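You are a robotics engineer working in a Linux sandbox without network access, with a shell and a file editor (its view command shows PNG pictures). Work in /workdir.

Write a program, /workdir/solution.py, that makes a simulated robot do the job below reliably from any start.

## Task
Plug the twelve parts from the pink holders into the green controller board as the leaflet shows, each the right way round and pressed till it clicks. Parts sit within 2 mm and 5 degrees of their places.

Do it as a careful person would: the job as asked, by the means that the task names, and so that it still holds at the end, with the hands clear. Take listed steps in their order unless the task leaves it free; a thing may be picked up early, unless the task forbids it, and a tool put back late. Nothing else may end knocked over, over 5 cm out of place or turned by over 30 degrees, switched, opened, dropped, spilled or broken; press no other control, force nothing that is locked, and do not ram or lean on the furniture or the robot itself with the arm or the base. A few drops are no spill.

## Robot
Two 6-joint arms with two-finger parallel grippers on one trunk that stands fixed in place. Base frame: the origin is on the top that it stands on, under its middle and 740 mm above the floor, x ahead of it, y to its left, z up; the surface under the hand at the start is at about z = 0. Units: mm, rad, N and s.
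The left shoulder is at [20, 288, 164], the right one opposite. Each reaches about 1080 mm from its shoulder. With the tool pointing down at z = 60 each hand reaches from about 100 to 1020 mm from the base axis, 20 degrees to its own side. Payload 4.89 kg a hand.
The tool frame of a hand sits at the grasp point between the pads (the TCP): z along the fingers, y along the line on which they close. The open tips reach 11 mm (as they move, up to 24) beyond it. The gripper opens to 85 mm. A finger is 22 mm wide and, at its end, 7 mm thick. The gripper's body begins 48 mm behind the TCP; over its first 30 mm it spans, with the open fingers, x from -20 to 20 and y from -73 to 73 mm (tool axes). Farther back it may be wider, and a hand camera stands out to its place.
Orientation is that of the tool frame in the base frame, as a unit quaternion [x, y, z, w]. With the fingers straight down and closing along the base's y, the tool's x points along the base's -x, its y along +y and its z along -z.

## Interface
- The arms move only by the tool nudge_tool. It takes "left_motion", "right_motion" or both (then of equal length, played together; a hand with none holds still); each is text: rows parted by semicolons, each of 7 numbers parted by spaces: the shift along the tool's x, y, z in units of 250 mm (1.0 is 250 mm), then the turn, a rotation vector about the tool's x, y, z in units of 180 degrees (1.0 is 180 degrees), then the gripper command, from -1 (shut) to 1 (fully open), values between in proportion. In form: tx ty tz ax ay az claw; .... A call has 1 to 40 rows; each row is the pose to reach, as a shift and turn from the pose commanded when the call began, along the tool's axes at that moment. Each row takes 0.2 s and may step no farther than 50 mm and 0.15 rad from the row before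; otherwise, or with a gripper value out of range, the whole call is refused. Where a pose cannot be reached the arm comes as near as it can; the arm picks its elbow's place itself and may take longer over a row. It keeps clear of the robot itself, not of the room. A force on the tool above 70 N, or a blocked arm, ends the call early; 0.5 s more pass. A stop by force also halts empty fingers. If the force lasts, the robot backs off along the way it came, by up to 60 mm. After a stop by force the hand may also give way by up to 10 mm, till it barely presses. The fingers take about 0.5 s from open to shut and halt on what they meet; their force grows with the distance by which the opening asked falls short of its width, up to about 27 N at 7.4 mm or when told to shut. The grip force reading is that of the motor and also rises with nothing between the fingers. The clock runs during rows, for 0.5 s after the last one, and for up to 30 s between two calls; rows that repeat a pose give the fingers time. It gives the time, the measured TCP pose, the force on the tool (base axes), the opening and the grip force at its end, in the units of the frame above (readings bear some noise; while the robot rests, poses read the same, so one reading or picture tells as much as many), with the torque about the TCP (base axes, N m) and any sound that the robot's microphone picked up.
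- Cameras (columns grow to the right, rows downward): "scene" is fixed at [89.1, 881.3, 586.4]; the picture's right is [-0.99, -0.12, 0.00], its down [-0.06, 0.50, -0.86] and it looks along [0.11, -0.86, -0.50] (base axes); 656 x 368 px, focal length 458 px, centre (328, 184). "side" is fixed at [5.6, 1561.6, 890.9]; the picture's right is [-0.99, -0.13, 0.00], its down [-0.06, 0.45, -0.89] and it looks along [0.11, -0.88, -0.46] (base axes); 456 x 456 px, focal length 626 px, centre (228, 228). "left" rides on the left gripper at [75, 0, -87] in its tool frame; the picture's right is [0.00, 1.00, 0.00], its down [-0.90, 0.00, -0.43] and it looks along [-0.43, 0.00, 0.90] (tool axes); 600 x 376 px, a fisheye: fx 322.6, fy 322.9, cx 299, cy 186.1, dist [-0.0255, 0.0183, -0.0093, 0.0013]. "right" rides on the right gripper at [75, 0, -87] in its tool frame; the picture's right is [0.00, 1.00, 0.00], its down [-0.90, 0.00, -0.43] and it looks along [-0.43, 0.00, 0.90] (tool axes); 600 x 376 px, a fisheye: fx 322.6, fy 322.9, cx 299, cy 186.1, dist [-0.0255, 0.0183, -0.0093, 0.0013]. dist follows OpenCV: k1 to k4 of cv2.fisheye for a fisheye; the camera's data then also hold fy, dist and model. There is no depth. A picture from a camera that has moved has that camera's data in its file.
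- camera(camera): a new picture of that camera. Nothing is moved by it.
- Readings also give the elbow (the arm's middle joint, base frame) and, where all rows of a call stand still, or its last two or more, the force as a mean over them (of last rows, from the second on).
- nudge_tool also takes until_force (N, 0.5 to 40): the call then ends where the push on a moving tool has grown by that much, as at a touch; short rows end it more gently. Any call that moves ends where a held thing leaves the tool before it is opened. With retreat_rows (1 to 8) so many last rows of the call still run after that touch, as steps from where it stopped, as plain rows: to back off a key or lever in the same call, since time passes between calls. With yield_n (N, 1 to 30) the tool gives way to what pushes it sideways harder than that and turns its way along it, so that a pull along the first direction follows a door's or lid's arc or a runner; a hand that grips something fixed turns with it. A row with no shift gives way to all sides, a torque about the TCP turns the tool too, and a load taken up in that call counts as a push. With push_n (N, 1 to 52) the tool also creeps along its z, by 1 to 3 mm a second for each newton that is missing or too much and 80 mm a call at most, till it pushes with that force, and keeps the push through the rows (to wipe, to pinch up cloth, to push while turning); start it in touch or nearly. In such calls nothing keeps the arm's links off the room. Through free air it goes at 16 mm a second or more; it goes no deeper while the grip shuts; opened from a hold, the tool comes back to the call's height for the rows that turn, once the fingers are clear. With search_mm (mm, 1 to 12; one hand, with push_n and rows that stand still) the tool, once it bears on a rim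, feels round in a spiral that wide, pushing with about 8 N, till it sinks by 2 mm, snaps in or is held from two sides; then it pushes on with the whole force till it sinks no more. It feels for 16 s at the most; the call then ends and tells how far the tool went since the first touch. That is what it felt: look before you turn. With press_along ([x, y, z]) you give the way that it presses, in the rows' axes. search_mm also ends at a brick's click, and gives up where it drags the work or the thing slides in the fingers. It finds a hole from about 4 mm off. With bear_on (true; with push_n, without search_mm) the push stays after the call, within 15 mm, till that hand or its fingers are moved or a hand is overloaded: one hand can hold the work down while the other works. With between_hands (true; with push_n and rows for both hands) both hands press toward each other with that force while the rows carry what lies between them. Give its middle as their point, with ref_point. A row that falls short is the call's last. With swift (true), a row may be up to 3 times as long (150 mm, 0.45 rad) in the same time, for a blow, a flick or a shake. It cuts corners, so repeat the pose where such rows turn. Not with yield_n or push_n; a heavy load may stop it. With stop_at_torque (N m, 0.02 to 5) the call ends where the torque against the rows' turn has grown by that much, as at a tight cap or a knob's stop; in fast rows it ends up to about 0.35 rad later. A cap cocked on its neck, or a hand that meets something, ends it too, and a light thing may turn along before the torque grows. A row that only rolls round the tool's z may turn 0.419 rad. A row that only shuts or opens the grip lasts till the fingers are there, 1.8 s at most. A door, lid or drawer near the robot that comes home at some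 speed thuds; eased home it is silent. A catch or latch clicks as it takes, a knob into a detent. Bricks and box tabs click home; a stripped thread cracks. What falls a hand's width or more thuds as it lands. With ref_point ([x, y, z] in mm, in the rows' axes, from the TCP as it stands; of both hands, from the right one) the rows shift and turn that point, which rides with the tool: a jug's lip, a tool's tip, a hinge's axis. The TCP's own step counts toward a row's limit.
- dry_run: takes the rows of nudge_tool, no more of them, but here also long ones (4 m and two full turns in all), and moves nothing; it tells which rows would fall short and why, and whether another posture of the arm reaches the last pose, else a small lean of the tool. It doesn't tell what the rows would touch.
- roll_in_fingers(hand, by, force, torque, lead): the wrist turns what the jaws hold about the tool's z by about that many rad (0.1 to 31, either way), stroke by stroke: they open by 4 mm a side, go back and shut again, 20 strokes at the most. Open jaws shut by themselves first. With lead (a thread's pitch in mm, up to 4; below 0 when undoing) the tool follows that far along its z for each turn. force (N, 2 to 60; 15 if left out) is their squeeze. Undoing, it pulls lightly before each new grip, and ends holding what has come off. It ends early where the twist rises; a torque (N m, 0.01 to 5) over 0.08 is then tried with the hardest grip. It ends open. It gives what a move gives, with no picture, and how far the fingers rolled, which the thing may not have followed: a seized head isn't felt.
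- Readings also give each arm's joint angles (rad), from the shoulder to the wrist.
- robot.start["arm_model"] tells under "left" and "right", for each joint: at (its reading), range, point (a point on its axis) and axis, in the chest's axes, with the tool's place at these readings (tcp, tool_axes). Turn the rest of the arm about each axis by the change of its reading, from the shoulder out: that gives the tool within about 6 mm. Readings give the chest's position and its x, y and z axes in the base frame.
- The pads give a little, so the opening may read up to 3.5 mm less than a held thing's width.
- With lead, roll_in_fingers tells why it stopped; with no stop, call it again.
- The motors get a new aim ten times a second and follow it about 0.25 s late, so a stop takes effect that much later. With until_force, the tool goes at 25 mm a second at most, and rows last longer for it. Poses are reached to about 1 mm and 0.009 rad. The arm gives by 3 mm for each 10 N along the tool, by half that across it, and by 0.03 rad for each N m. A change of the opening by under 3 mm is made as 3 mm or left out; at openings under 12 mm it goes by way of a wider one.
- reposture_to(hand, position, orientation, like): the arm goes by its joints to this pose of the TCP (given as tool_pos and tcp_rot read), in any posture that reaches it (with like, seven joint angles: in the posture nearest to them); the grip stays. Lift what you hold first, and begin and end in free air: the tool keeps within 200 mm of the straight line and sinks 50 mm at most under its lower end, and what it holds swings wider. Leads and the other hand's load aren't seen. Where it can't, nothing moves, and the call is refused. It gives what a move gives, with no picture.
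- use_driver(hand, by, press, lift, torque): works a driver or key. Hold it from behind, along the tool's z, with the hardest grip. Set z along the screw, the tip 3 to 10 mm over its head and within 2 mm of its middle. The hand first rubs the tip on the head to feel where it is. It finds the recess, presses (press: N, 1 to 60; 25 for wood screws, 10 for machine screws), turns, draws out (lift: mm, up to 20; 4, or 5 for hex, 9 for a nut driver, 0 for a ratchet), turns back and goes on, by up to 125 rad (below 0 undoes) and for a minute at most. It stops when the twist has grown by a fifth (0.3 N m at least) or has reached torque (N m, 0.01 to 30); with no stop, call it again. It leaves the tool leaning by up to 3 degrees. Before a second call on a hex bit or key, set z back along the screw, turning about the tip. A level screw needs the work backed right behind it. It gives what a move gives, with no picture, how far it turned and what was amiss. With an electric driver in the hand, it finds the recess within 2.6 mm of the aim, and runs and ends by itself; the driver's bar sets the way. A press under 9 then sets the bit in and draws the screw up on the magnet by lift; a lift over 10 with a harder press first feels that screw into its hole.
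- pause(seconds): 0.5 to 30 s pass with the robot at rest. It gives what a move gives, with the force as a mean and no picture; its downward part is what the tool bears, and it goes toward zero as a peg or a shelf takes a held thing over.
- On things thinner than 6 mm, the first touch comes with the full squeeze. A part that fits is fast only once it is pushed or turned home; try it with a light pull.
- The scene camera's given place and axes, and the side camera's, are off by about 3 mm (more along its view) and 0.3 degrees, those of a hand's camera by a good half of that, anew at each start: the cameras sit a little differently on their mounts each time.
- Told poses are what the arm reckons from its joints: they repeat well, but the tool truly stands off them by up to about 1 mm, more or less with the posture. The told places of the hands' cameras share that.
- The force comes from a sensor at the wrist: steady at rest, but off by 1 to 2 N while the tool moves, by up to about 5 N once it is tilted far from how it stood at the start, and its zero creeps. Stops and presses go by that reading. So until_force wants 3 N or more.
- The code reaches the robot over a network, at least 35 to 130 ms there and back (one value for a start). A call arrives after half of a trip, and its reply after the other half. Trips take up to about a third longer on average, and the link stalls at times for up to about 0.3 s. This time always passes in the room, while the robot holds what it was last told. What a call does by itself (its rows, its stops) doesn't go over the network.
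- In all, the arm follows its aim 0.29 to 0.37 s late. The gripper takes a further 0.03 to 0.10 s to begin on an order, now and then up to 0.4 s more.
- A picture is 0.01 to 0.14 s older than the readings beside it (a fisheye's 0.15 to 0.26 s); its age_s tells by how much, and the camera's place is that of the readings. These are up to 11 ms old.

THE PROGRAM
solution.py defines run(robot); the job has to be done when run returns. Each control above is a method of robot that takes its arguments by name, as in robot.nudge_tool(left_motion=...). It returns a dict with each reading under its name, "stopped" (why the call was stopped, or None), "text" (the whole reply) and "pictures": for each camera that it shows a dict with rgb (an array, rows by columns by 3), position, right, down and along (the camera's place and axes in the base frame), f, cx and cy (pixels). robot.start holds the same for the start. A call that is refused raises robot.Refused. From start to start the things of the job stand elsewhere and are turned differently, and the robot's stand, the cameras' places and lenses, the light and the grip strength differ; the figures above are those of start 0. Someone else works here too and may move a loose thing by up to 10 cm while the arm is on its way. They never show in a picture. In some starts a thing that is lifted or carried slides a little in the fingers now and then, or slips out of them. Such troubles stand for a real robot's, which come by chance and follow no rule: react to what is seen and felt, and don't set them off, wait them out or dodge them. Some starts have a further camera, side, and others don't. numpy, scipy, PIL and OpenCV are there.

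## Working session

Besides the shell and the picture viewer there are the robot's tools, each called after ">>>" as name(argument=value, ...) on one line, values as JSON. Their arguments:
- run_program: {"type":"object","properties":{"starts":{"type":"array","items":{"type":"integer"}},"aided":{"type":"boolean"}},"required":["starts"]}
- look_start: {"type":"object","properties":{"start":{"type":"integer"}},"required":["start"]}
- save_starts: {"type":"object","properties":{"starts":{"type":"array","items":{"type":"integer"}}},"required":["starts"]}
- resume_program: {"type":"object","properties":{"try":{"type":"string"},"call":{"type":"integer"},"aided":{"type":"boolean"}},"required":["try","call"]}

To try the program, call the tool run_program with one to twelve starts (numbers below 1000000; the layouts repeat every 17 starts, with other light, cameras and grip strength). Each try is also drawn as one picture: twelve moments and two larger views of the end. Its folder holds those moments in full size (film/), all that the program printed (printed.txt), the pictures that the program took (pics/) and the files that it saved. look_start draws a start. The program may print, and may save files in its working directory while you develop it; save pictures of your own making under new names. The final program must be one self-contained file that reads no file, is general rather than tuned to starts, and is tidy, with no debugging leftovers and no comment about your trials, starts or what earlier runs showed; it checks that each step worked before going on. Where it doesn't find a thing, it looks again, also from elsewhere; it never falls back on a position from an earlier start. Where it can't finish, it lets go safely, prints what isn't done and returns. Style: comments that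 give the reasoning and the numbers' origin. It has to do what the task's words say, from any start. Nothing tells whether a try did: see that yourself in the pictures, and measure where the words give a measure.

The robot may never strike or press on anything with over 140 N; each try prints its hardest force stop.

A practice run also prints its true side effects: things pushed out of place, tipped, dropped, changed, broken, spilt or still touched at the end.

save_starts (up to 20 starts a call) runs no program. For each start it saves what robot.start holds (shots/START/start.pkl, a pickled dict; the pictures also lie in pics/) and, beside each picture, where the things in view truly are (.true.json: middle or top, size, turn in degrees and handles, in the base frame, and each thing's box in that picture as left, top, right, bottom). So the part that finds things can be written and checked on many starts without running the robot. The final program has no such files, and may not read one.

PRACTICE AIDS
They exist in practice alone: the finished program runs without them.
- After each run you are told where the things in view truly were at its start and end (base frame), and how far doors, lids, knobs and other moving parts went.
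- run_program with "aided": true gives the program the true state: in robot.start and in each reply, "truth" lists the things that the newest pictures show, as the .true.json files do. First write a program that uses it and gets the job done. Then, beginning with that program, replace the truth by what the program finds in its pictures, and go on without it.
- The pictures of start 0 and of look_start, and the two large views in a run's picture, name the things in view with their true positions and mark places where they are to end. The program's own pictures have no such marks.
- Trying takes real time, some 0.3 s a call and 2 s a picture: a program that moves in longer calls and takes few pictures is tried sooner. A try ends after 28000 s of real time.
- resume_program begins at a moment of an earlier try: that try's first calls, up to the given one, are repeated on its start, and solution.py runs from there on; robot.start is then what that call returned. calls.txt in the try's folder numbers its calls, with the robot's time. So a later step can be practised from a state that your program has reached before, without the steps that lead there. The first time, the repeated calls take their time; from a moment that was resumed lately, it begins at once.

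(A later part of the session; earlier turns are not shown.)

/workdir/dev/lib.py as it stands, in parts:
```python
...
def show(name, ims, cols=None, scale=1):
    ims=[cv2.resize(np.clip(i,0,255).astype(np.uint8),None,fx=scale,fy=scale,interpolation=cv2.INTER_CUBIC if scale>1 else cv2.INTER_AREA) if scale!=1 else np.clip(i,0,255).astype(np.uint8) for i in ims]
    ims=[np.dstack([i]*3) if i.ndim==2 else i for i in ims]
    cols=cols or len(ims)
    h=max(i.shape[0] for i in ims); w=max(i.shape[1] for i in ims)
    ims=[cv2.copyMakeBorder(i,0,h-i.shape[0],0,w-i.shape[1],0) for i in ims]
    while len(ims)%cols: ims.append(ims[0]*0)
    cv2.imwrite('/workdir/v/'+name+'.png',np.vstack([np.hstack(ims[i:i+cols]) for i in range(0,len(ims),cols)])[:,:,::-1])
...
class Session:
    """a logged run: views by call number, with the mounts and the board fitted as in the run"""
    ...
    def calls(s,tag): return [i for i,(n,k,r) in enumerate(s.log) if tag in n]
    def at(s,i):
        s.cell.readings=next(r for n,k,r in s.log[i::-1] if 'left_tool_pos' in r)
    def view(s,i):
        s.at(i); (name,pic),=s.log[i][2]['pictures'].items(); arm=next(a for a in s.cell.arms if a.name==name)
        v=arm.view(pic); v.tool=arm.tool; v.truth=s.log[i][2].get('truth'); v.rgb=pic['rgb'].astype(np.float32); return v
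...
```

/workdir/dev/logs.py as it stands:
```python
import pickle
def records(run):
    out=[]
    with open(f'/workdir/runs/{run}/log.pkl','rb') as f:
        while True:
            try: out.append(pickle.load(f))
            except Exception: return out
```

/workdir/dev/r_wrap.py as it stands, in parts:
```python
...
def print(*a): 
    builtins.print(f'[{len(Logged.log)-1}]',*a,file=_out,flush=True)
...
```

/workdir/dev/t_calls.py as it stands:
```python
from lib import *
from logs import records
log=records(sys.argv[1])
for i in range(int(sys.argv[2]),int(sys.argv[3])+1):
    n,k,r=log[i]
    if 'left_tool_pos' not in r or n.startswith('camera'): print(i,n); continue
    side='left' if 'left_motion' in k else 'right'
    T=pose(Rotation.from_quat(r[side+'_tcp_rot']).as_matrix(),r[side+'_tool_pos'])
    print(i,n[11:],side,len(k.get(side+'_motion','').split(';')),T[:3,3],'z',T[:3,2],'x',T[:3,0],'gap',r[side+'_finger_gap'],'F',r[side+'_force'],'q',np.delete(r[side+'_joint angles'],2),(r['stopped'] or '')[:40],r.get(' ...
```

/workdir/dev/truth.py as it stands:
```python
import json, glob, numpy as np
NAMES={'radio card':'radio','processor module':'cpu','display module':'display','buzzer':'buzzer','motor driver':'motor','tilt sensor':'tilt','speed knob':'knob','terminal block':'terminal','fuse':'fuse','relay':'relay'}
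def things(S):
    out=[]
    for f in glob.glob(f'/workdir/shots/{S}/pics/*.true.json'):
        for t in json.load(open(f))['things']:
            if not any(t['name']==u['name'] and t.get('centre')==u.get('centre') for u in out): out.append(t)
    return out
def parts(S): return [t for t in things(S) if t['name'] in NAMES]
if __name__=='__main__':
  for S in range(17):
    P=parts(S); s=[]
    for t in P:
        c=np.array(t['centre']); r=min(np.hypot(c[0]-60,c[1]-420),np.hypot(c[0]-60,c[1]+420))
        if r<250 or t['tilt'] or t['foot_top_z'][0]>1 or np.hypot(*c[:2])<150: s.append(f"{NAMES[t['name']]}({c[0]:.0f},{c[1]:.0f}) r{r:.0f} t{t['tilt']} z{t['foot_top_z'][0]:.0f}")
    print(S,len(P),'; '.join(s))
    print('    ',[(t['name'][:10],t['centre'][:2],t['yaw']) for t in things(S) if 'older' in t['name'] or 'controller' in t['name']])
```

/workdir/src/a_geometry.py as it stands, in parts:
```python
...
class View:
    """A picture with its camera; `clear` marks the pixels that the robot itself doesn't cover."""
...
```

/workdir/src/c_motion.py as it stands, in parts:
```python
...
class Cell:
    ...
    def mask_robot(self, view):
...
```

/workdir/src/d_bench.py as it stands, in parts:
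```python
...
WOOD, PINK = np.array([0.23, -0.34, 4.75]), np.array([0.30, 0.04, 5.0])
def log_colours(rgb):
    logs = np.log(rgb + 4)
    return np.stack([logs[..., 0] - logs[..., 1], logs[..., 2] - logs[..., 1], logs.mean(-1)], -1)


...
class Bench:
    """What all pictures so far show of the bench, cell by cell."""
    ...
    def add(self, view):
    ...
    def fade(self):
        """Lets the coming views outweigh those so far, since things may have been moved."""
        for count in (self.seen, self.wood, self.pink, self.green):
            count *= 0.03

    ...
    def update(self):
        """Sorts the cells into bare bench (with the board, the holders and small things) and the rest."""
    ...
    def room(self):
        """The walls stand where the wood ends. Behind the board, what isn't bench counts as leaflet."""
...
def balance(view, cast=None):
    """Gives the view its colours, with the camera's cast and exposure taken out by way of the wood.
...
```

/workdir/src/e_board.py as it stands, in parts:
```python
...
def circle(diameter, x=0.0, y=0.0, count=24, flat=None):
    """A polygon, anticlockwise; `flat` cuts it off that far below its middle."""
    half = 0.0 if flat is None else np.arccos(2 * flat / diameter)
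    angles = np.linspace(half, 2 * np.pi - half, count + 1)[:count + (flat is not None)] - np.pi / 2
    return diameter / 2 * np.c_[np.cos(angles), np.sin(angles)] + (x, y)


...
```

View /workdir/runs/026_start114/film.png

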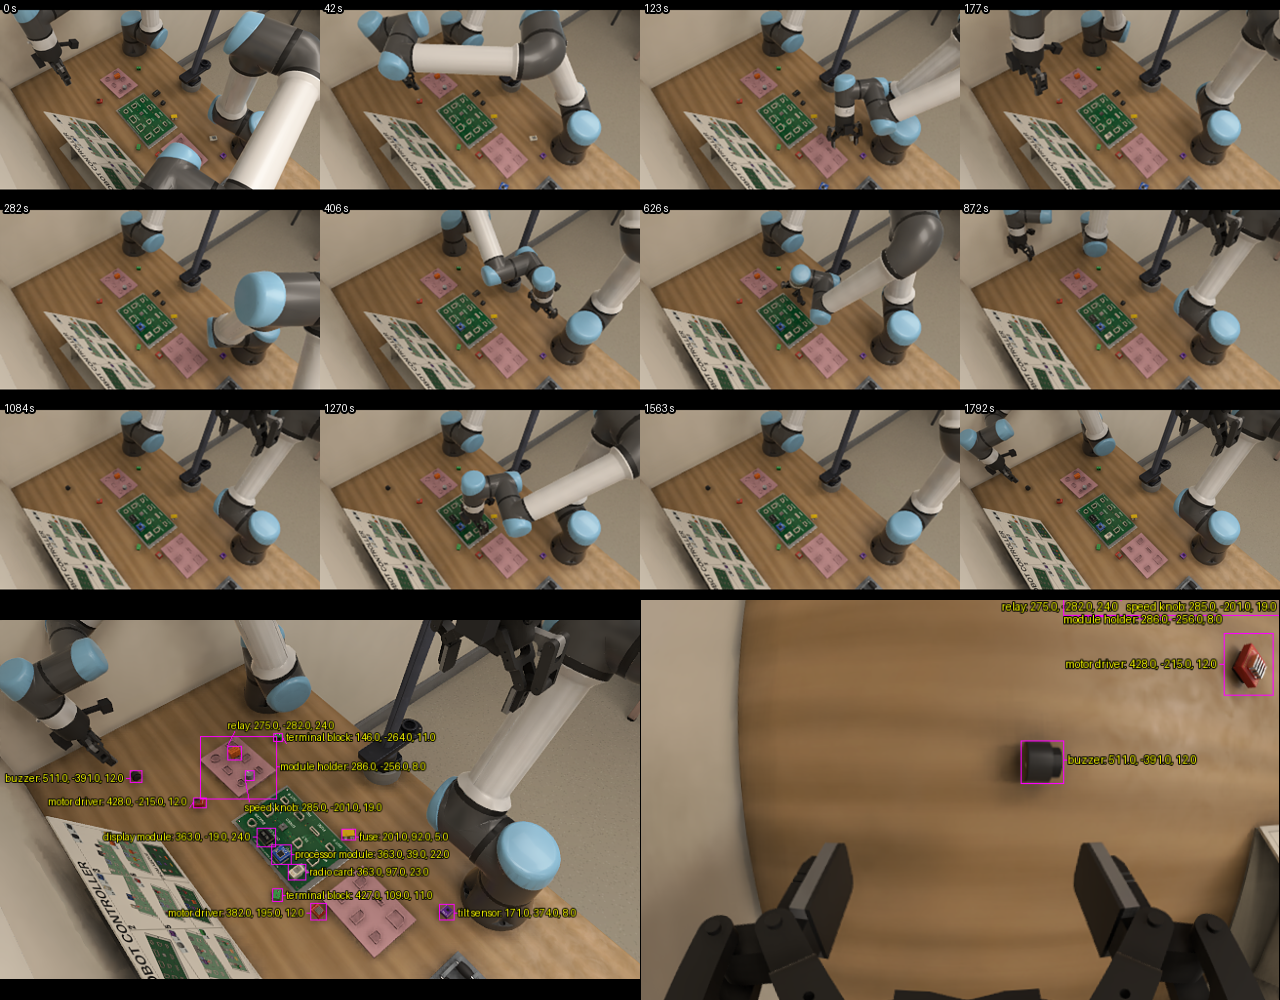

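```bash
cd /workdir; awk -F'[][]' '$2<105' runs/026_start114/out.txt | cut -c1-200 | head -70; echo ...; awk -F'[][]' '$2>438' runs/026_start114/out.txt | grep -v -E "STOPPED|see:" | cut -c1-160 | head -60; cat dev/t_full.py dev/t_see.py dev/t_exam2.py
```

```text
[39] board 0.56 [310.59  10.    -0.12] 6 [-0.37 -0.42 -1.87 -0.    0.   -0.  ] [-0.7   1.13  0.74 -0.   -0.   -0.  ]
[39]    found motor [ 429. -215.   13.] 0.51 knob [ 285. -200.   18.] 0.50 fuse [202.  92.   4.] 0.48 relay [ 276. -282.   24.] 0.46 terminal [428. 109.  10.] 0.40 tilt [170. 375.   7.] 0.39 terminal 
[39] ('radio', -87, 53) 81.8
[44]    examine radio n2 [143.7 289.6   9.5] yaw -122 z 1.00 c 0.58 lead 0.32
[44]    move right cost 3.5 plugs True width 20.0 play 5.0 lean 8 tilt 8 goal tilt 8 [364.  97.  13.]
[49]    hover 0.60 [ 0.75  0.49  0.    0.   -0.   -1.27]
[51]    down [ 0.33 -0.62 -0.63  0.   -0.01  0.  ] None
[52]    gap 20.1 of 20.0 force [-0.1 -0.6  1.6] 35.7
[56]    held 0.34 slid 0.0 [-0.75  1.31 -0.  ] [-0.  0. -0.]
[56]    board 0.57 [ 0.81  0.23  0.    0.    0.   -0.  ]
[57]    aim [ 0.69 -0.45  9.21]
[58]    push [ 0.19 -0.35  0.01] [-1.4  0.2  2.7] snap [[-0.6, 0.0, -5.4]]  it sank and bears again, or is held from two sides; the com
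[60] ('cpu', -29, 53) 155.1
[65]    examine cpu n2 [393.5 359.9   9. ] yaw -158 z 1.00 c 0.24 lead 0.39
[67]    examine cpu n3 [393.7 360.3   9. ] yaw -158 z 1.00 c 0.32 lead 0.43
[67]    move left cost 2.0 plugs True width 34.0 play 5.0 lean 0 tilt 0 goal tilt 0 [364.  39.  13.]
[72]    hover 0.68 [ 0.79 -0.62  0.   -0.    0.    0.21]
[74]    down [-0.16  0.11 -0.1   0.    0.   -0.  ] None
[75]    gap 34.1 of 34.0 force [ 0.7  0.7 -0.6] 36.1
[81]    held 0.63 slid 0.0 [ 0.81  0.15 -0.  ] [-0.   0.2 -0. ]
[81]    board 0.70 [ 0.01  0.21 -0.    0.    0.    0.  ]
[82]    aim [-0.01  0.2   8.43]
[83]    push [-0.61 -0.    0.13] [ 2.  -0.2  0.2] snap [[-0.5, -0.1, -5.6]] it sank and bears again, or is held from two sides; the comm
[85] ('display', 29, 53) 221.9
[91]    examine display n2 [265.7 603.   16.9] yaw 91 z -0.92 c 0.02 lead 0.02
[98]    found display [539. 590.  38.] 0.16 in 3
[102]    examine display n2 [560.3 599.1  48.7] yaw 117 z -0.20 c 0.08 lead 0.04
[102]    found display [535. 651.  23.] 0.14 in 3
  File "solution.py", line 584, in make_way
    other.go_joints(parks[0])
    ~~~~~~~~~~~~~~~^^^^^^^^^^
  File "solution.py", line 474, in go_joints
                              ~~~~~~~~~~^^^^^^
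  File "solution.py", line 455, in route
    raise Trouble(f'no free way for the {self.name} arm')
<run_path>.Trouble: no free way for the right arm

During handling of the above exception, another exception occurred:

Traceback (most recent call last):
  File "solution.py", line 2406, in run
    try: _run(Logged(robot))
         ~~~~^^^^^^^^^^^^^^^
  File "solution.py", line 2357, in run
    fill_socket(scene, index, reasons)
    ~~~~~~~~~~~^^^^^^^^^^^^^^^^^^^^^^^
  File "solution.py", line 2335, in fill_socket
    work_on(scene, index)
    ~~~~~~~^^^^^^^^^^^^^^
  File "solution.py", line 2304, in work_on
    part, home = scene.part_for(index), False
                 ~~~~~~~~~~~~~~^^^^^^^
  File "solution.py", line 2018, in part_for
    self.seek(kind)
    ~~~~~~~~~^^^^^^
  File "solution.py", line 1997, in seek
    for views, least in self.searches(kind) if self.missing(kind) else ():
                        ^^^^^^^^^^^^^^^^^^^^^^^^^^^^^^^^^^^^^^^^^^^^^^^^^
  File "solution.py", line 1979, in searches
  File "solution.py", line 1773, in see
  File "solution.py", line 586, in make_way
    arm.go_joints(PARKS[0])
    ~~~~~~~~~~~~~^^^^^^^^^^
  File "solution.py", line 487, in go_joints
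    self.check_arrival(chunk[-1], self.play(chunk))
                                  ~~~~~~~~~^^^^^^^
  File "solution.py", line 462, in play
    return self.cell.act(self.cell.robot.nudge_tool, **{self.name + '_motion': rows}, **options)
...
[442]    held 0.30 slid 0.0 [-1.26  1.21  0.  ] [-0.   6.3 -0. ]
[444]    set down [ 0.  -0.   0.3] [2.1 1.1 1.1]
[451]    examine buzzer n2 [ 512.1 -390.5   12. ] yaw 178 z -0.00 c 0.30 lead 0.24
[454]    examine buzzer n3 [ 512.1 -390.4   12. ] yaw 179 z -0.00 c 0.30 lead 0.23
[454]    move right cost 8.2 plugs False width 24.0 play 5.0 lean 60 tilt 30 goal tilt 60 [ 510. -388.    0.]
[458]    recover from: the right hand stopped 187 mm short (stopped in row 15 (right hand): the arm was blocked; the commanded pose is now the measured one)
[459] TROUBLE the right hand stopped 187 mm short (stopped in row 15 (right hand): the arm was blocked; the commanded pose is now the measured one)
[459]    move right cost 8.2 plugs False width 24.0 play 5.0 lean 45 tilt 45 goal tilt 45 [ 510. -388.    0.]
[461]    recover from: the right hand stopped 174 mm short (stopped in row 4 (right hand): the arm was blocked (forearm on something outside); the commanded pos
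[462] TROUBLE the right hand stopped 174 mm short (stopped in row 4 (right hand): the arm was blocked (forearm on something outside); the commanded pose is now 
[462]    move right cost 9.6 plugs False width 24.0 play 5.0 lean 45 tilt 45 goal tilt 45 [ 510. -388.    0.]
[464]    recover from: the right hand stopped 178 mm short (stopped in row 2 (right hand): the arm was blocked (forearm on something outside); the commanded pos
[465] TROUBLE the right hand stopped 178 mm short (stopped in row 2 (right hand): the arm was blocked (forearm on something outside); the commanded pose is now 
[465]    move right cost 10.0 plugs False width 24.0 play 5.0 lean 30 tilt 60 goal tilt 30 [ 510. -388.    0.]
[467]    recover from: the right hand stopped 183 mm short (stopped in row 3 (right hand): the arm was blocked (forearm on something outside); the commanded pos
[468] TROUBLE the right hand stopped 183 mm short (stopped in row 3 (right hand): the arm was blocked (forearm on something outside); the commanded pose is now 
[468]    move right cost 11.9 plugs False width 24.0 play 5.0 lean 45 tilt 45 goal tilt 45 [ 510. -388.    0.]
[470]    recover from: the right hand stopped 172 mm short (stopped in row 3 (right hand): the arm was blocked (forearm on something outside); the commanded pos
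[471] TROUBLE the right hand stopped 172 mm short (stopped in row 3 (right hand): the arm was blocked (forearm on something outside); the commanded pose is now 
[471]    move right cost 12.7 plugs False width 24.0 play 5.0 lean 45 tilt 45 goal tilt 45 [ 510. -388.    0.]
[473]    recover from: the right hand stopped 179 mm short (stopped in row 2 (right hand): the arm was blocked; the commanded pose is now the measured one)
[474] TROUBLE the right hand stopped 179 mm short (stopped in row 2 (right hand): the arm was blocked; the commanded pose is now the measured one)
[488]    found in 3
[508]    found buzzer [311. 609.  15.] 0.11 in 8
[513]    examine buzzer n2 [312.3 593.9  13.1] yaw 90 z 0.88 c 0.00 lead 0.00
[513]    found buzzer [381. 608.  16.] 0.11 in 8
[517]    examine buzzer n2 [389.3 601.1  11.7] yaw 15 z -0.63 c 0.03 lead 0.04
[517]    found in 8
[585]    found buzzer [ 512. -391.   12.] 0.22 in 19
[617]    found buzzer [228. 457.  11.] 0.11 in 19
[636]    examine buzzer n2 [231.1 461.6  10.9] yaw -178 z -0.66 c 0.04 lead 0.02
[636]    found in 19
[636] TROUBLE no buzzer to be seen
[636] ('tilt', -29, 3) 1452.4
[644]    examine tilt n2 [172.1 373.8   8.4] yaw 91 z 1.00 c 0.14 lead 0.18
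[647]    examine tilt n3 [172.1 373.1   8.4] yaw 90 z 1.00 c 0.18 lead 0.16
[649]    examine tilt n4 [172.  373.1   8.4] yaw 91 z 1.00 c 0.21 lead 0.19
[658]    found in 3
[674]    found in 8
[736]    found tilt [172. 374.   9.] 0.27 in 21
[762]    found in 21
[762] TROUBLE no tilt to be seen
[766] Traceback (most recent call last):
    corners = [self.joints] + self.route(goal)
    views += self.see(patch(self.last_seen[kind], (115, 115)), [240, 280, 330], tilt, views)
    self.cell.make_way(arm, joints_for(arm.side, tool)[None])
[766] real 2705 cpu 348 MB 613
from lib import *
from logs import records
log=records(sys.argv[1]); ims=[]
for a in sys.argv[2:]:
    i=int(a); i=max(j for j in range(i+1) if 'pictures' in log[j][2]); ims.append(list(log[i][2]['pictures'].values())[0]['rgb'])
show('full',ims,2)
import sys; sys.path.insert(0,'/workdir/dev')
from lib import *
# usage: t_see.py run x y z call...
S=Session(sys.argv[1]); ims=[]
args=sys.argv[2:]; c=None
for a in args:
    if ',' in a: c=np.array([float(x) for x in a.split(',')]); continue
    i=int(a); i=max(j for j in S.calls('look') if j<=i and 'pictures' in S.log[j][2])
    v=S.view(i); ims.append(crop(v,c,56,220)[0])
show('see',ims,5)
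import pickle, numpy as np
np.set_printoptions(precision=2, suppress=True, linewidth=200)
R=sum((pickle.load(open(f'/tmp/exam{h}.pkl','rb')) for h in (0,1)),[])
def ok(r,k):
    t=r['truth']; p,yaw,tilt=r[k][:3]; period=180 if r['kind']=='fuse' else 360
    dy=abs((yaw-t[2]+period/2)%period-period/2)
    return abs(tilt-t[3])<15 and (dy<12 or t[3]>40), dy, np.linalg.norm((p-t[1])[:2]), abs(p[2]-t[1][2])
P=[r for r in R if r['truth']]; N=[r for r in R if not r['truth']]
print(len(P),len(N),'time',np.mean([r['t'] for r in R]))
for k in('old','new'):
    o=np.array([ok(r,k) for r in P]); g=o[:,0]>0; up=g&np.array([r['truth'][3]<40 for r in P])
    print(k,'wrong',(~g).sum(),'yaw rms',np.sqrt((o[up,1]**2).mean()).round(2),'xy',np.percentile(o[g,2],[50,90,99]),'z',np.percentile(o[g,3],[50,90,99]),'c',np.percentile([r[k][3] for r in P],[0,2,10,50]),'false c',np.sort([r[k][3] for r in N])[-8:])
    print('    leads of wrong',np.sort([r[k][4] for r,x in zip(P,g) if not x]),'of right',np.percentile([r[k][4] for r,x in zip(P,g) if x],[5,25,50]))
for r in P:
    if not ok(r,'new')[0] or r['new'][3]<.22 : print(r['run'],r['call'],r['kind'],r['n'],r['truth'][1:],'old',np.array(r['old'][1:]),'new',r['new'][0].round(),np.array(r['new'][1:]))
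```

```bash
cd /workdir; awk -F'[][]' '$2>=90' runs/026_start116/out.txt | grep -v -E "hover|down |gap |held|board|aim|push" | cut -c1-170 | head -130
```

```text
[93]    examine radio n2 [416.7 121.2   9.5] yaw -155 z 1.00 c 0.56 lead 0.20
[93]    move left cost 2.0 plugs True width 20.0 play 5.0 lean 0 tilt 0 goal tilt 0 [363.  -4.  13.]
[108] ('cpu', -29, 53) 263.1
[114]    examine cpu n2 [ 73.7 230.2   9. ] yaw 164 z 1.00 c 0.81 lead 0.66
[114]    move right cost 2.1 plugs True width 34.0 play 5.0 lean 0 tilt 0 goal tilt 0 [363. -62.  13.]
[131] ('display', 29, 53) 318.8
[137]    examine display n2 [ 122.6 -132.6   10. ] yaw 27 z 1.00 c 0.60 lead 0.15
[137]    move right cost 2.1 plugs True width 38.0 play 5.0 lean 0 tilt 0 goal tilt 0 [ 363. -120.   13.]
[152] ('buzzer', 87, 53) 370.7
[158]    examine buzzer n2 [ 194.3 -284.6   10.3] yaw -107 z -1.00 c 0.49 lead 0.12
[162]    examine buzzer n3 [ 194.2 -284.9   10.3] yaw -117 z -1.00 c 0.47 lead 0.15
[162]    move left cost 21.4 plugs False width 24.0 play 5.0 lean 120 tilt 60 goal tilt 30 [503. 211.  12.]
[184]    examine buzzer n2 [492.6 217.7  11.3] yaw 62 z -0.03 c 0.30 lead 0.16
[186]    examine buzzer n3 [492.1 216.7  12.1] yaw 55 z -0.04 c 0.38 lead 0.18
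[186]    move right cost 8.6 plugs False width 24.0 play 5.0 lean 45 tilt 47 goal tilt 45 [ 474. -536.    0.]
[197]    HEARD thud
[197]    recover from: the right hand has lost its load
[198] TROUBLE the right hand has lost its load
[209]    found buzzer [394. 344.  12.] 0.12 in 3
[213]    examine buzzer n2 [391.7 357.1  11.6] yaw -163 z 0.75 c 0.03 lead 0.01
[213]    found buzzer [397.  40.  16.] 0.10 in 3
[217]    examine buzzer n2 [415.5  69.3  12.5] yaw 26 z 0.73 c 0.01 lead 0.00
[217]    found in 3
[234]    found buzzer [535. 412.  17.] 0.17 in 8
[242]    examine buzzer n2 [532.9 414.5  19.8] yaw -45 z -0.93 c 0.11 lead 0.01
[242]    found buzzer [676.  33.  30.] 0.12 in 8
[246]    examine buzzer n2 [669.2  22.7  21.1] yaw -48 z 0.28 c 0.00 lead 0.02
[246]    found in 8
[299]    found in 24
[299] TROUBLE no buzzer to be seen
[308]    found buzzer [ 363. -176.   14.] 0.11 in 3
[313]    examine buzzer n2 [ 362.5 -177.7   15.1] yaw -118 z -1.00 c 0.00 lead 0.03
[313]    RENAMED buzzer knob
[315]    examine knob n3 [ 363.6 -178.    15.7] yaw -63 z 0.21 c 0.22 lead 0.02
[317]    examine knob n4 [ 363.7 -176.9   15.6] yaw 22 z -0.65 c 0.23 lead 0.02
[321]    examine buzzer n2 [ 240.5 -374.9   19.1] yaw -20 z -0.91 c 0.15 lead 0.02
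[321]    examine knob n2 [ 241.1 -374.6   20.4] yaw 14 z 1.00 c 0.49 lead 0.18
[321]    RENAMED buzzer knob
[325]    examine buzzer n2 [ 362.6 -177.9   10.3] yaw 104 z 1.00 c 0.00 lead 0.00
[325]    RENAMED buzzer knob
[328]    examine knob n3 [ 362.5 -178.6   14.1] yaw 18 z 0.78 c 0.24 lead 0.00
[330]    examine knob n4 [ 362.7 -177.2   11.8] yaw 102 z -0.95 c 0.22 lead 0.02
[337]    examine buzzer n2 [ 239.2 -374.6   20.7] yaw 81 z -0.95 c 0.17 lead 0.01
[337]    examine knob n2 [ 239.7 -375.    20.4] yaw 13 z 1.00 c 0.56 lead 0.19
[337]    RENAMED buzzer knob
[337]    found buzzer [ 363. -176.   14.] 0.11 in 3
[341]    examine buzzer n2 [ 361.8 -178.5   17.5] yaw -85 z -1.00 c 0.00 lead 0.01
[341]    RENAMED buzzer knob
[343]    examine knob n3 [ 363.  -178.8   17.1] yaw -69 z 0.25 c 0.24 lead 0.00
[345]    examine knob n4 [ 362.  -178.4   17.7] yaw -2 z -0.54 c 0.26 lead 0.02
[350]    examine buzzer n2 [ 239.4 -374.8   20.6] yaw -26 z -0.94 c 0.15 lead 0.04
[350]    examine knob n2 [ 239.7 -375.    20.4] yaw 14 z 1.00 c 0.56 lead 0.20
[350]    RENAMED buzzer knob
[354]    examine buzzer n2 [ 361.9 -178.4   17. ] yaw -85 z -1.00 c 0.00 lead 0.02
[354]    found in 3
[371]    found buzzer [537. 415.  15.] 0.18 in 8
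[378]    examine buzzer n2 [533.9 416.3  14.5] yaw -170 z -0.06 c 0.09 lead 0.00
[378]    found buzzer [678.  34.  29.] 0.11 in 8
[382]    examine buzzer n2 [673.8  23.8  13.1] yaw -86 z -0.05 c 0.00 lead 0.05
[382]    found in 8
[435]    found in 24
[435] TROUBLE no buzzer to be seen
[435] ('tilt', -29, 3) 1041.9
[440]    examine tilt n2 [416.9  70.2   8.4] yaw 37 z 1.00 c 0.66 lead 0.27
[440]    move left cost 2.1 plugs True width 22.0 play 5.0 lean 0 tilt 0 goal tilt 0 [313. -62.  13.]
[456] ('knob', 29, 3) 1100.7
[456]    move left cost 4.5 plugs True width 21.8 play 5.0 lean 8 tilt 8 goal tilt 8 [ 313. -120.   20.]
[472] ('motor', -87, 3) 1134.8
[477]    examine motor n2 [ 335.1 -233.6   15.2] yaw 146 z 0.48 c 0.41 lead 0.29
[479]    examine motor n3 [ 335.2 -233.7   14.6] yaw 146 z 0.47 c 0.40 lead 0.31
[479]    move left cost 9.1 plugs False width 22.0 play 5.0 lean 45 tilt 17 goal tilt 45 [498. 212.   0.]
[500]    examine motor n2 [497.5 211.9  12. ] yaw -62 z 1.00 c 0.57 lead 0.29
[500]    move left cost 2.0 plugs True width 28.0 play 5.0 lean 0 tilt 0 goal tilt 0 [313.  -4.  13.]
[515] ('motor', 87, 3) 1228.5
[521]    examine motor n2 [ 231.2 -484.9   12. ] yaw 121 z 1.00 c 0.56 lead 0.33
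[521]    move right cost 6.6 plugs False width 22.0 play 5.0 lean 30 tilt 30 goal tilt 30 [ 390. -512.    0.]
[542]    examine motor n2 [ 390.  -509.7   12. ] yaw -180 z 1.00 c 0.49 lead 0.29
[542]    move right cost 2.0 plugs True width 22.0 play 5.0 lean 0 tilt 0 goal tilt 0 [ 313. -178.   13.]
[557] ('fuse', -29, -47) 1323.1
[562]    examine fuse n2 [386.5 234.4  15.1] yaw -124 z 0.98 c 0.40 lead 0.06
[565]    examine fuse n3 [388.2 235.4  13.3] yaw 55 z 1.00 c 0.38 lead 0.08
[567]    examine fuse n4 [388.3 235.5  13.3] yaw 55 z 1.00 c 0.40 lead 0.18
[567]    move left cost 1.1 plugs True width 9.0 play 5.0 lean 0 tilt 0 goal tilt 0 [263. -62.  13.]
[585] ('relay', 29, -47) 1394.0
[590]    examine relay n2 [ 391.1 -322.8   14.3] yaw -79 z 1.00 c 0.55 lead 0.20
[590]    move left cost 1.2 plugs True width 29.0 play 5.0 lean 0 tilt 0 goal tilt 0 [ 263. -120.   13.]
[604] ('terminal', -87, -47) 1436.2
[609]    examine terminal n2 [162.5  46.9  10.9] yaw -1 z 1.00 c 0.44 lead 0.14
[609]    move left cost 1.3 plugs True width 15.0 play 5.0 lean 0 tilt 0 goal tilt 0 [263.  -4.  13.]
[617]    recover from: the left hand has lost its load
[618] TROUBLE the left hand has lost its load
[623]    examine terminal n2 [434.9 -18.1  10.9] yaw 173 z -1.00 c 0.42 lead 0.20
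[626]    examine terminal n3 [435.2 -18.1  10.9] yaw 173 z -1.00 c 0.38 lead 0.17
[635]    found terminal [172.  12.   8.] 0.33 in 3
[640]    examine terminal n2 [171.3  12.1   7.6] yaw 10 z -0.00 c 0.40 lead 0.25
[642]    examine terminal n3 [171.4  12.2   7.6] yaw 10 z -0.00 c 0.43 lead 0.24
[642]    move left cost 9.0 plugs False width 24.0 play 5.0 lean 45 tilt 45 goal tilt 45 [498. 212.   0.]
[658]    move left cost 19.1 plugs False width 15.0 play 5.0 lean 150 tilt 30 goal tilt 60 [139. 132.  12.]
[679]    examine terminal n2 [149.7 131.   10.3] yaw 81 z -0.01 c 0.42 lead 0.23
[682]    examine terminal n3 [149.8 132.   12. ] yaw -69 z -0.00 c 0.38 lead 0.20
[682]    move right cost 7.1 plugs False width 15.0 play 5.0 lean 45 tilt 45 goal tilt 45 [590. 260.   0.]
[704]    examine terminal n2 [498.2 212.2  10.9] yaw 120 z 1.00 c 0.53 lead 0.16
[704]    move left cost 1.3 plugs True width 15.0 play 5.0 lean 0 tilt 0 goal tilt 0 [263.  -4.  13.]
[721] ('terminal', 87, -47) 1706.0
[726]    examine terminal n2 [589.3 261.7  10.9] yaw 179 z 1.00 c 0.48 lead 0.15
[726]    move left cost 1.3 plugs True width 15.0 play 5.0 lean 0 tilt 0 goal tilt 0 [ 263. -178.   13.]
[750]    inspect radio n3 0.74 [-0.01 -0.7   0.66  0.    0.   -0.81]
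[750]    inspect cpu n3 0.86 [-0.19 -0.67  1.41  0.    0.    0.42]
[750]    inspect display n3 0.58 [-0.55 -0.37 -0.16  0.    0.    0.48]
[750]    inspect tilt n3 0.88 [-0.31 -0.37  1.56  0.    0.   -1.2 ]
[750]    inspect knob n3 0.77 [-0.53  0.25 -0.09  0.    0.   -1.95]
[750]    inspect motor n3 0.57 [-0.02 -0.42  1.74  0.    0.    0.32]
[750]    inspect motor n2 0.55 [-1.45 -0.63  1.87  0.    0.   -1.6 ]
[750]    inspect fuse n3 0.63 [-0.63  0.17  1.5   0.    0.    0.17]
[750]    inspect relay n3 0.73 [-1.15  0.86  1.3   0.    0.   -0.71]
[750]    inspect terminal n3 0.57 [-0.48  0.1   0.96  0.    0.   -0.03]
[750]    inspect terminal n1 0.44 [ 0.39 -2.05 -0.6   0.    0.   -0.54]
[750] ('buzzer', 87, 53) 1774.2
[758]    found buzzer [385.  41.  13.] 0.12 in 3
[763]    examine buzzer n2 [377.   26.    9.1] yaw 177 z 0.50 c 0.00 lead 0.03
[763]    found in 3
[779]    found buzzer [539. 411.  23.] 0.14 in 8
[785]    examine buzzer n2 [529.8 418.8  12. ] yaw 168 z 0.00 c 0.11 lead 0.02
[785]    found in 8
[786] Traceback (most recent call last):
    return [arm.look()]
[786] real 2709 cpu 255 MB 570
```

```bash
cd /workdir; cat > dev/t_map.py <<'E'
from lib import *
# the map of a logged run after the given calls
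run=sys.argv[1]; S=Session(run); cell=S.cell; b=Bench(); ims=[]
print('casts',[a.cast for a in cell.arms])
S.at(0); f=View(S.log[0][2]['pictures']['scene']); cell.mask_robot(f); print(balance(f)); b.add(f)
for arm in cell.arms: b.add(arm.frame)
b.update(); r=b.room(); print(0,r.back_wall,r.right_wall)
def pic(b):
    im=np.dstack([b.wood/(b.seen+1e-9)*255]*3); im[...,2]=b.flat*200; im[b.seen<1e-6]=(80,0,0); return im[::-1,::-1]
ims.append(pic(b)); want=[int(a) for a in sys.argv[2:]]; last=''
for i in S.calls('map_bench/see/look'):
    if i>max(want): break
    tag=S.log[i][0]
    if 'overview' in tag and 'searches' in tag and (i-lastcall>12 or 'overview' not in last): b.fade()
    last=tag; lastcall=i
    b.add(S.view(i)); b.board=S.board; b.update(); r=b.room(); print(i,tag[7:50],list(S.log[i][2]['pictures']),r.back_wall,r.right_wall,end=' | ')
    if any(i<=w and not [j for j in S.calls('map_bench/see/look') if i<j<=w] for w in want): ims.append(pic(b))
show('map',ims,2,1.3)
E
python dev/t_map.py 026_start114 39 128 180 | fold -w 200; python dev/t_calls.py 026_start114 176 187 | cut -c1-250;  python dev/t_calls.py 026_start114 199 202 | cut -c1-250; python dev/t_calls.py 026_start114 342 343 | cut -c1-250; python dev/t_calls.py 026_start114 351 353 | cut -c1-250; python dev/t_calls.py 026_start114 457 458 | cut -c1-250
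```

```text
casts [array([ 0.03, -0.05, -0.06]), array([-0.02,  0.11,  0.23])]
[ 0.02 -0.05 -0.2 ]
0 946.0 -916.0
6 first_look/map_bench/see/look ['left'] 946.0 -916.0 | 10 overview/survey/map_bench/see/look ['right'] 946.0 -916.0 | 13 overview/survey/map_bench/see/look ['left'] 946.0 -916.0 | 15 overview/survey/
map_bench/see/look ['left'] 946.0 -916.0 | 17 overview/survey/map_bench/see/look ['left'] 946.0 -916.0 | 19 overview/survey/map_bench/see/look ['left'] 946.0 -916.0 | 21 overview/survey/map_bench/see/
look ['left'] 946.0 -916.0 | 23 overview/survey/map_bench/see/look ['left'] 946.0 -916.0 | 25 overview/survey/map_bench/see/look ['left'] 946.0 -916.0 | 113 searches/overview/survey/map_bench/see/look
 ['left'] 946.0 -916.0 | 116 searches/overview/survey/map_bench/see/look ['right'] 946.0 -916.0 | 118 searches/overview/survey/map_bench/see/look ['right'] 946.0 -916.0 | 120 searches/overview/survey/
map_bench/see/look ['right'] 946.0 -916.0 | 122 searches/overview/survey/map_bench/see/look ['right'] 946.0 -916.0 | 124 searches/overview/survey/map_bench/see/look ['right'] 946.0 -916.0 | 126 search
es/overview/survey/map_bench/see/look ['right'] 946.0 -948.0 | 128 searches/overview/survey/map_bench/see/look ['right'] 946.0 -948.0 | 145 seek/searches/survey/map_bench/see/look ['left'] 946.0 -948.
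0 | 147 seek/searches/survey/map_bench/see/look ['left'] 946.0 -948.0 | 149 seek/searches/survey/map_bench/see/look ['left'] 946.0 -948.0 | 151 seek/searches/survey/map_bench/see/look ['left'] 946.0 -
948.0 | 156 seek/searches/survey/map_bench/see/look ['right'] 946.0 -948.0 | 158 seek/searches/survey/map_bench/see/look ['right'] 946.0 -948.0 | 160 seek/searches/survey/map_bench/see/look ['right'] 
946.0 -948.0 | 162 seek/searches/survey/map_bench/see/look ['right'] 946.0 -948.0 | 165 seek/searches/survey/map_bench/see/look ['right'] 946.0 -948.0 | 167 seek/searches/survey/map_bench/see/look ['r
ight'] 946.0 -948.0 | 169 seek/searches/survey/map_bench/see/look ['right'] 946.0 -948.0 | 171 seek/searches/survey/map_bench/see/look ['right'] 946.0 -948.0 | 173 seek/searches/survey/map_bench/see/l
ook ['right'] 946.0 -948.0 | 175 seek/searches/survey/map_bench/see/look ['right'] 946.0 -948.0 | 177 seek/searches/survey/map_bench/see/look ['right'] 946.0 -948.0 | 176 map_bench/see/go/go_joints right 7 [310.7 -99.5 133.4] z [ 0.26 -0.   -0.97] x [-0.97 -0.   -0.26] gap 85.2 F [-0.5, 0.3, -1.4] q [ 0.67 -0.15  2.37  2.42  1.74  0.65]  
177 camera:seek/searches/survey/map_bench/see/look
178 map_bench/see/make_way/go_joints right 16 [ 211.4 -286.4  616.1] z [ 0.  0. -1.] x [-1.  0. -0.] gap 85.2 F [0.5, 0.3, -0.2] q [-0.   -0.45  1.1   0.65  1.57 -0.  ]  
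179 map_bench/see/go/go_joints left 14 [ 350.9 -154.1  429.1] z [-0.34  0.11 -0.93] x [-0.83  0.44  0.35] gap 85.2 F [1.1, 0.1, 0.1] q [0.82 0.63 0.46 0.77 1.4  0.32]  
180 map_bench/see/go/go_joints left 13 [ 561.5 -103.2  224.6] z [-0.51 -0.   -0.86] x [-0.86  0.    0.51] gap 85.2 F [1.1, 0.6, -0.6] q [0.53 0.87 0.6  1.   1.31 0.47] stopped in row 11 (left hand): the arm w 
181 map_bench/see/make_way/go_joints left 19 [212.5 285.9 617.1] z [ 0. -0. -1.] x [-1. -0. -0.] gap 85.2 F [1.3, 0.9, -0.7] q [-0.   -0.45  1.1   0.65  1.57 -0.01]  
182 map_bench/see/go/go_joints right 20 [574.8 -98.1 237.3] z [-0.5  -0.   -0.86] x [-0.86  0.    0.5 ] gap 85.2 F [-1.4, 0.3, 1.1] q [0.28 0.55 1.1  1.14 1.44 0.24] stopped in row 18 (right hand): the arm  
183 map_bench/see/make_way/go_joints right 16 [ 213.2 -287.   617.4] z [ 0.  0. -1.] x [-1.   -0.01 -0.  ] gap 85.2 F [-0.1, 0.4, 0.3] q [-0.01 -0.45  1.1   0.65  1.57 -0.01]  
184 map_bench/see/go/go_joints left 19 [575.4  21.  124.6] z [-0.46 -0.01 -0.89] x [-0.89 -0.    0.46] gap 85.2 F [-6.8, 2.7, 13.0] q [0.38 0.67 1.2  1.43 1.39 0.35]  
185 map_bench/see/go/go_joints left 3 [559.    6.   96.4] z [-0.44 -0.02 -0.9 ] x [-0.9  -0.01  0.44] gap 85.2 F [-20.8, 9.7, 35.7] q [0.41 0.67 1.28 1.53 1.38 0.39]  
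186 map_bench/see/go/go_joints left 13 [586.8  -1.8  98.9] z [-0.31 -0.03 -0.95] x [-0.94 -0.12  0.31] gap 85.2 F [-6.5, 2.2, 9.4] q [0.42 0.65 1.3  1.68 1.42 0.53] stopped in row 4 (left hand): the force  
187 map_bench/see/go/go_joints left 11 [ 469.3 -169.3  190.9] z [-0.29 -0.12 -0.95] x [-0.81 -0.49  0.31] gap 85.2 F [0.8, 0.4, -0.8] q [0.68 0.61 1.16 1.61 1.29 1.19]  
199 map_bench/see/go/go_joints right 17 [ 416.9 -405.6  440.5] z [ 0.01 -0.13 -0.99] x [-0.74 -0.67  0.08] gap 85.2 F [0.2, 0.5, -0.4] q [-0.26 -0.35  1.62  1.32  1.7  -0.99]  
200 map_bench/see/go/go_joints right 16 [ 389.2 -513.1  375.8] z [-0.03 -0.15 -0.99] x [-0.83 -0.55  0.11] gap 85.2 F [-0.7, 1.0, -0.7] q [-0.57 -0.42  1.84  1.48  1.72 -1.16] stopped in row 6 (right hand): the arm w 
201 map_bench/see/go/go_joints right 18 [ 382.4 -512.5  369.7] z [-0.05 -0.15 -0.99] x [-0.86 -0.5   0.12] gap 85.2 F [-1.3, 0.9, -0.4] q [-0.58 -0.43  1.86  1.47  1.72 -1.12] stopped in row 3 (right hand): the arm w 
202 map_bench/see/go/go_joints right 14 [ 377.  -512.8  360.1] z [-0.07 -0.14 -0.99] x [-0.88 -0.46  0.13] gap 85.2 F [-1.3, 0.4, -0.5] q [-0.58 -0.43  1.88  1.47  1.73 -1.07] stopped in row 3 (right hand): the arm w 
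342 camera:seek/searches/survey/map_bench/see/look
343 map_bench/see/go/go_joints right 18 [ 609.9 -440.7  126.7] z [-0.33 -0.05 -0.94] x [-0.92  0.24  0.31] gap 85.2 F [-1.1, -0.6, 0.5] q [-0.23  0.4   1.61  1.7   1.7   0.03] stopped in row 6 (right hand): the arm w 
351 map_bench/see/make_way/go_joints left 12 [212.2 285.3 617.3] z [ 0.  0. -1.] x [-1.  0. -0.] gap 85.2 F [2.1, 1.0, -0.1] q [ 0.01 -0.45  1.1   0.65  1.57  0.01]  
352 map_bench/see/make_way/go_joints right 13 [ 303.2 -546.8  676.1] z [ 0.  0. -1.] x [-0.54  0.84  0.  ] gap 85.2 F [0.4, 4.6, -0.9] q [-0.99 -0.15  0.71  0.55  1.57  0.  ] stopped in row 10 (right hand): the forc 
353 map_bench/see/go/go_joints right 19 [ 320.3 -532.8  660.3] z [-0.02  0.01 -1.  ] x [-0.64  0.77  0.02] gap 85.2 F [-0.3, 0.6, 0.4] q [-0.89 -0.16  0.78  0.59  1.58 -0.02] stopped in row 3 (right hand): the arm w 
457 pick/come_over/make_way/go_joints left 13 [213.1 286.3 616.6] z [-0. -0. -1.] x [-1. -0.  0.] gap 85.2 F [2.1, 1.1, 0.0] q [-0.01 -0.45  1.1   0.65  1.57 -0.  ]  
458 pick/come_over/go/go_joints right 18 [ 524.9 -357.3  255.5] z [-0.07  0.35 -0.93] x [-0.48 -0.83 -0.27] gap 45.3 F [-0.6, -2.5, 2.5] q [-0.33 -0.04  1.83  1.61  1.26 -1.43] stopped in row 15 (right hand): the arm  
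```

View /workdir/v/map.png

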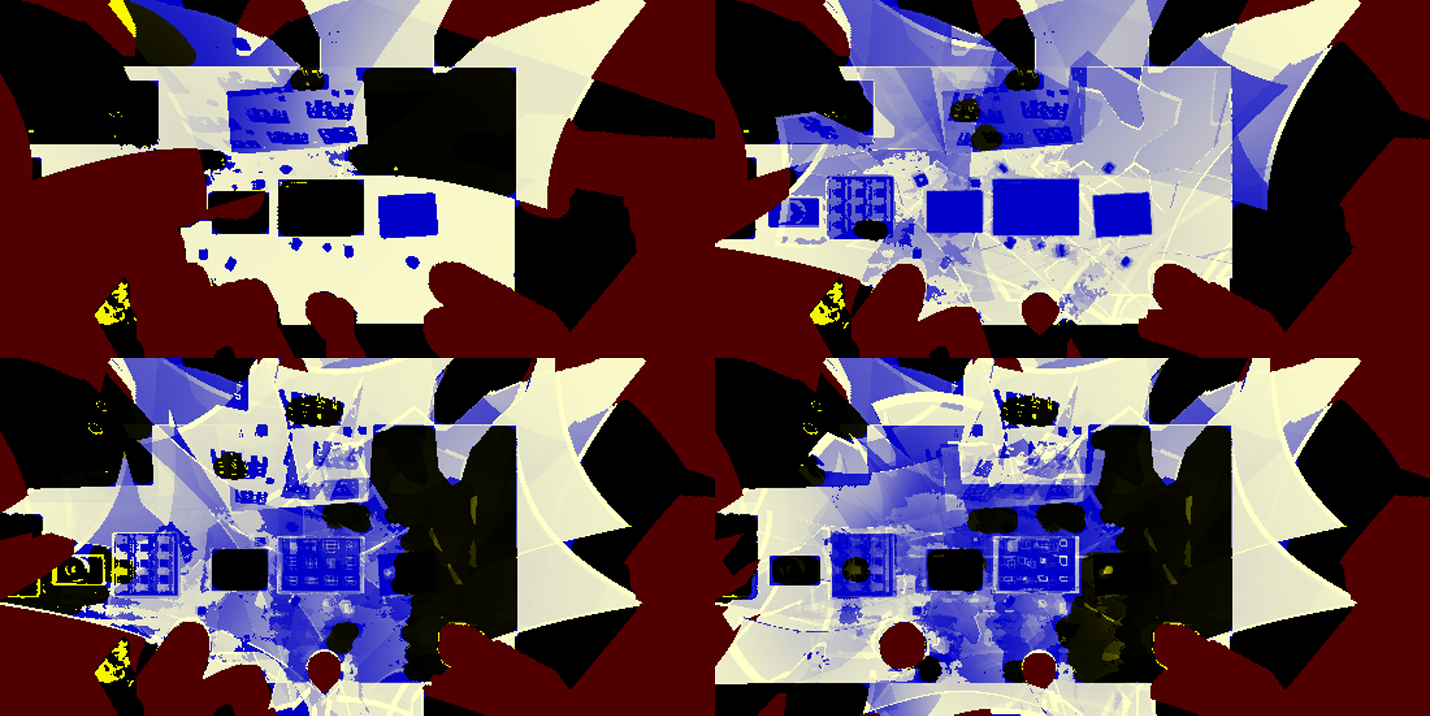

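```bash
cd /workdir; ls shots | tr '\n' ' '; cat > /tmp/t4.py <<'E'
import sys; sys.path.insert(0,'/workdir/dev')
from lib import *
log=records('026_start114'); P=log[0][2]['pictures']
ims=[P[n]['rgb'] for n in('left','right')]
for n in ('left','right'):
    c=log_colours(View(P[n]).smooth); H=np.histogram2d(c[...,1].ravel(),c[...,0].ravel(),(376,600),((-.6,.15),(-.3,.9)))[0]
    H=(np.log1p(cv2.GaussianBlur(H,(0,0),1.5))*45).clip(0,255); H=np.dstack([H]*3)
    cv2.circle(H,(int((WOOD[0]+.3)*500),int((WOOD[1]+.6)/.75*376)),4,(255,0,0),-1); cv2.circle(H,(150,int(.6/.75*376)),4,(0,255,0),-1); ims.append(H)
show('full',ims,2)
E
python /tmp/t4.py
```

```text
0 1 10 11 12 13 14 15 16 17 18 19 2 3 34 36 4 5 6 7 8 9 
```

View /workdir/v/full.png

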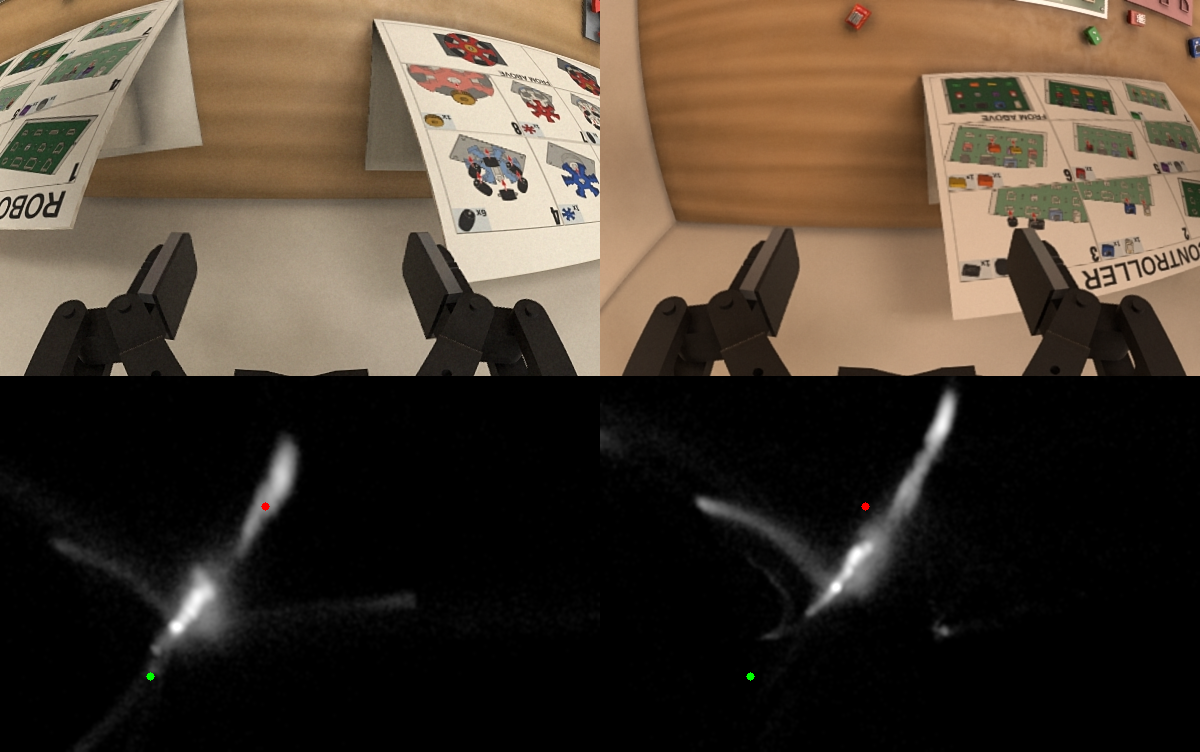

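>>> save_starts(starts=[300,301,302,303,304,305,306,307,308,309,310,311,312,313,314,315,316,317,318,319])

```text
shots/300: start.pkl, pics/000_scene.true.json, pics/000_right.true.json, pics/000_left.true.json, pics/000_side.true.json
shots/301: start.pkl, pics/000_scene.true.json, pics/000_right.true.json, pics/000_left.true.json, pics/000_side.true.json
shots/302: start.pkl, pics/000_scene.true.json, pics/000_right.true.json, pics/000_left.true.json, pics/000_side.true.json
shots/303: start.pkl, pics/000_scene.true.json, pics/000_right.true.json, pics/000_left.true.json, pics/000_side.true.json
shots/304: start.pkl, pics/000_scene.true.json, pics/000_right.true.json, pics/000_left.true.json, pics/000_side.true.json
shots/305: start.pkl, pics/000_scene.true.json, pics/000_right.true.json, pics/000_left.true.json, pics/000_side.true.json
shots/306: start.pkl, pics/000_scene.true.json, pics/000_right.true.json, pics/000_left.true.json, pics/000_side.true.json
shots/307: start.pkl, pics/000_scene.true.json, pics/000_right.true.json, pics/000_left.true.json, pics/000_side.true.json
shots/308: start.pkl, pics/000_scene.true.json, pics/000_right.true.json, pics/000_left.true.json, pics/000_side.true.json
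shots/309: start.pkl, pics/000_scene.true.json, pics/000_right.true.json, pics/000_left.true.json, pics/000_side.true.json
shots/310: start.pkl, pics/000_scene.true.json, pics/000_right.true.json, pics/000_left.true.json, pics/000_side.true.json
shots/311: start.pkl, pics/000_scene.true.json, pics/000_right.true.json, pics/000_left.true.json, pics/000_side.true.json
shots/312: start.pkl, pics/000_scene.true.json, pics/000_right.true.json, pics/000_left.true.json, pics/000_side.true.json
shots/313: start.pkl, pics/000_scene.true.json, pics/000_right.true.json, pics/000_left.true.json, pics/000_side.true.json
shots/314: start.pkl, pics/000_scene.true.json, pics/000_right.true.json, pics/000_left.true.json, pics/000_side.true.json
shots/315: start.pkl, pics/000_scene.true.json, pics/000_right.true.json, pics/000_left.true.json, pics/000_side.true.json
shots/316: start.pkl, pics/000_scene.true.json, pics/000_right.true.json, pics/000_left.true.json, pics/000_side.true.json
shots/317: start.pkl, pics/000_scene.true.json, pics/000_right.true.json, pics/000_left.true.json, pics/000_side.true.json
shots/318: start.pkl, pics/000_scene.true.json, pics/000_right.true.json, pics/000_left.true.json, pics/000_side.true.json
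shots/319: start.pkl, pics/000_scene.true.json, pics/000_right.true.json, pics/000_left.true.json, pics/000_side.true.json
```

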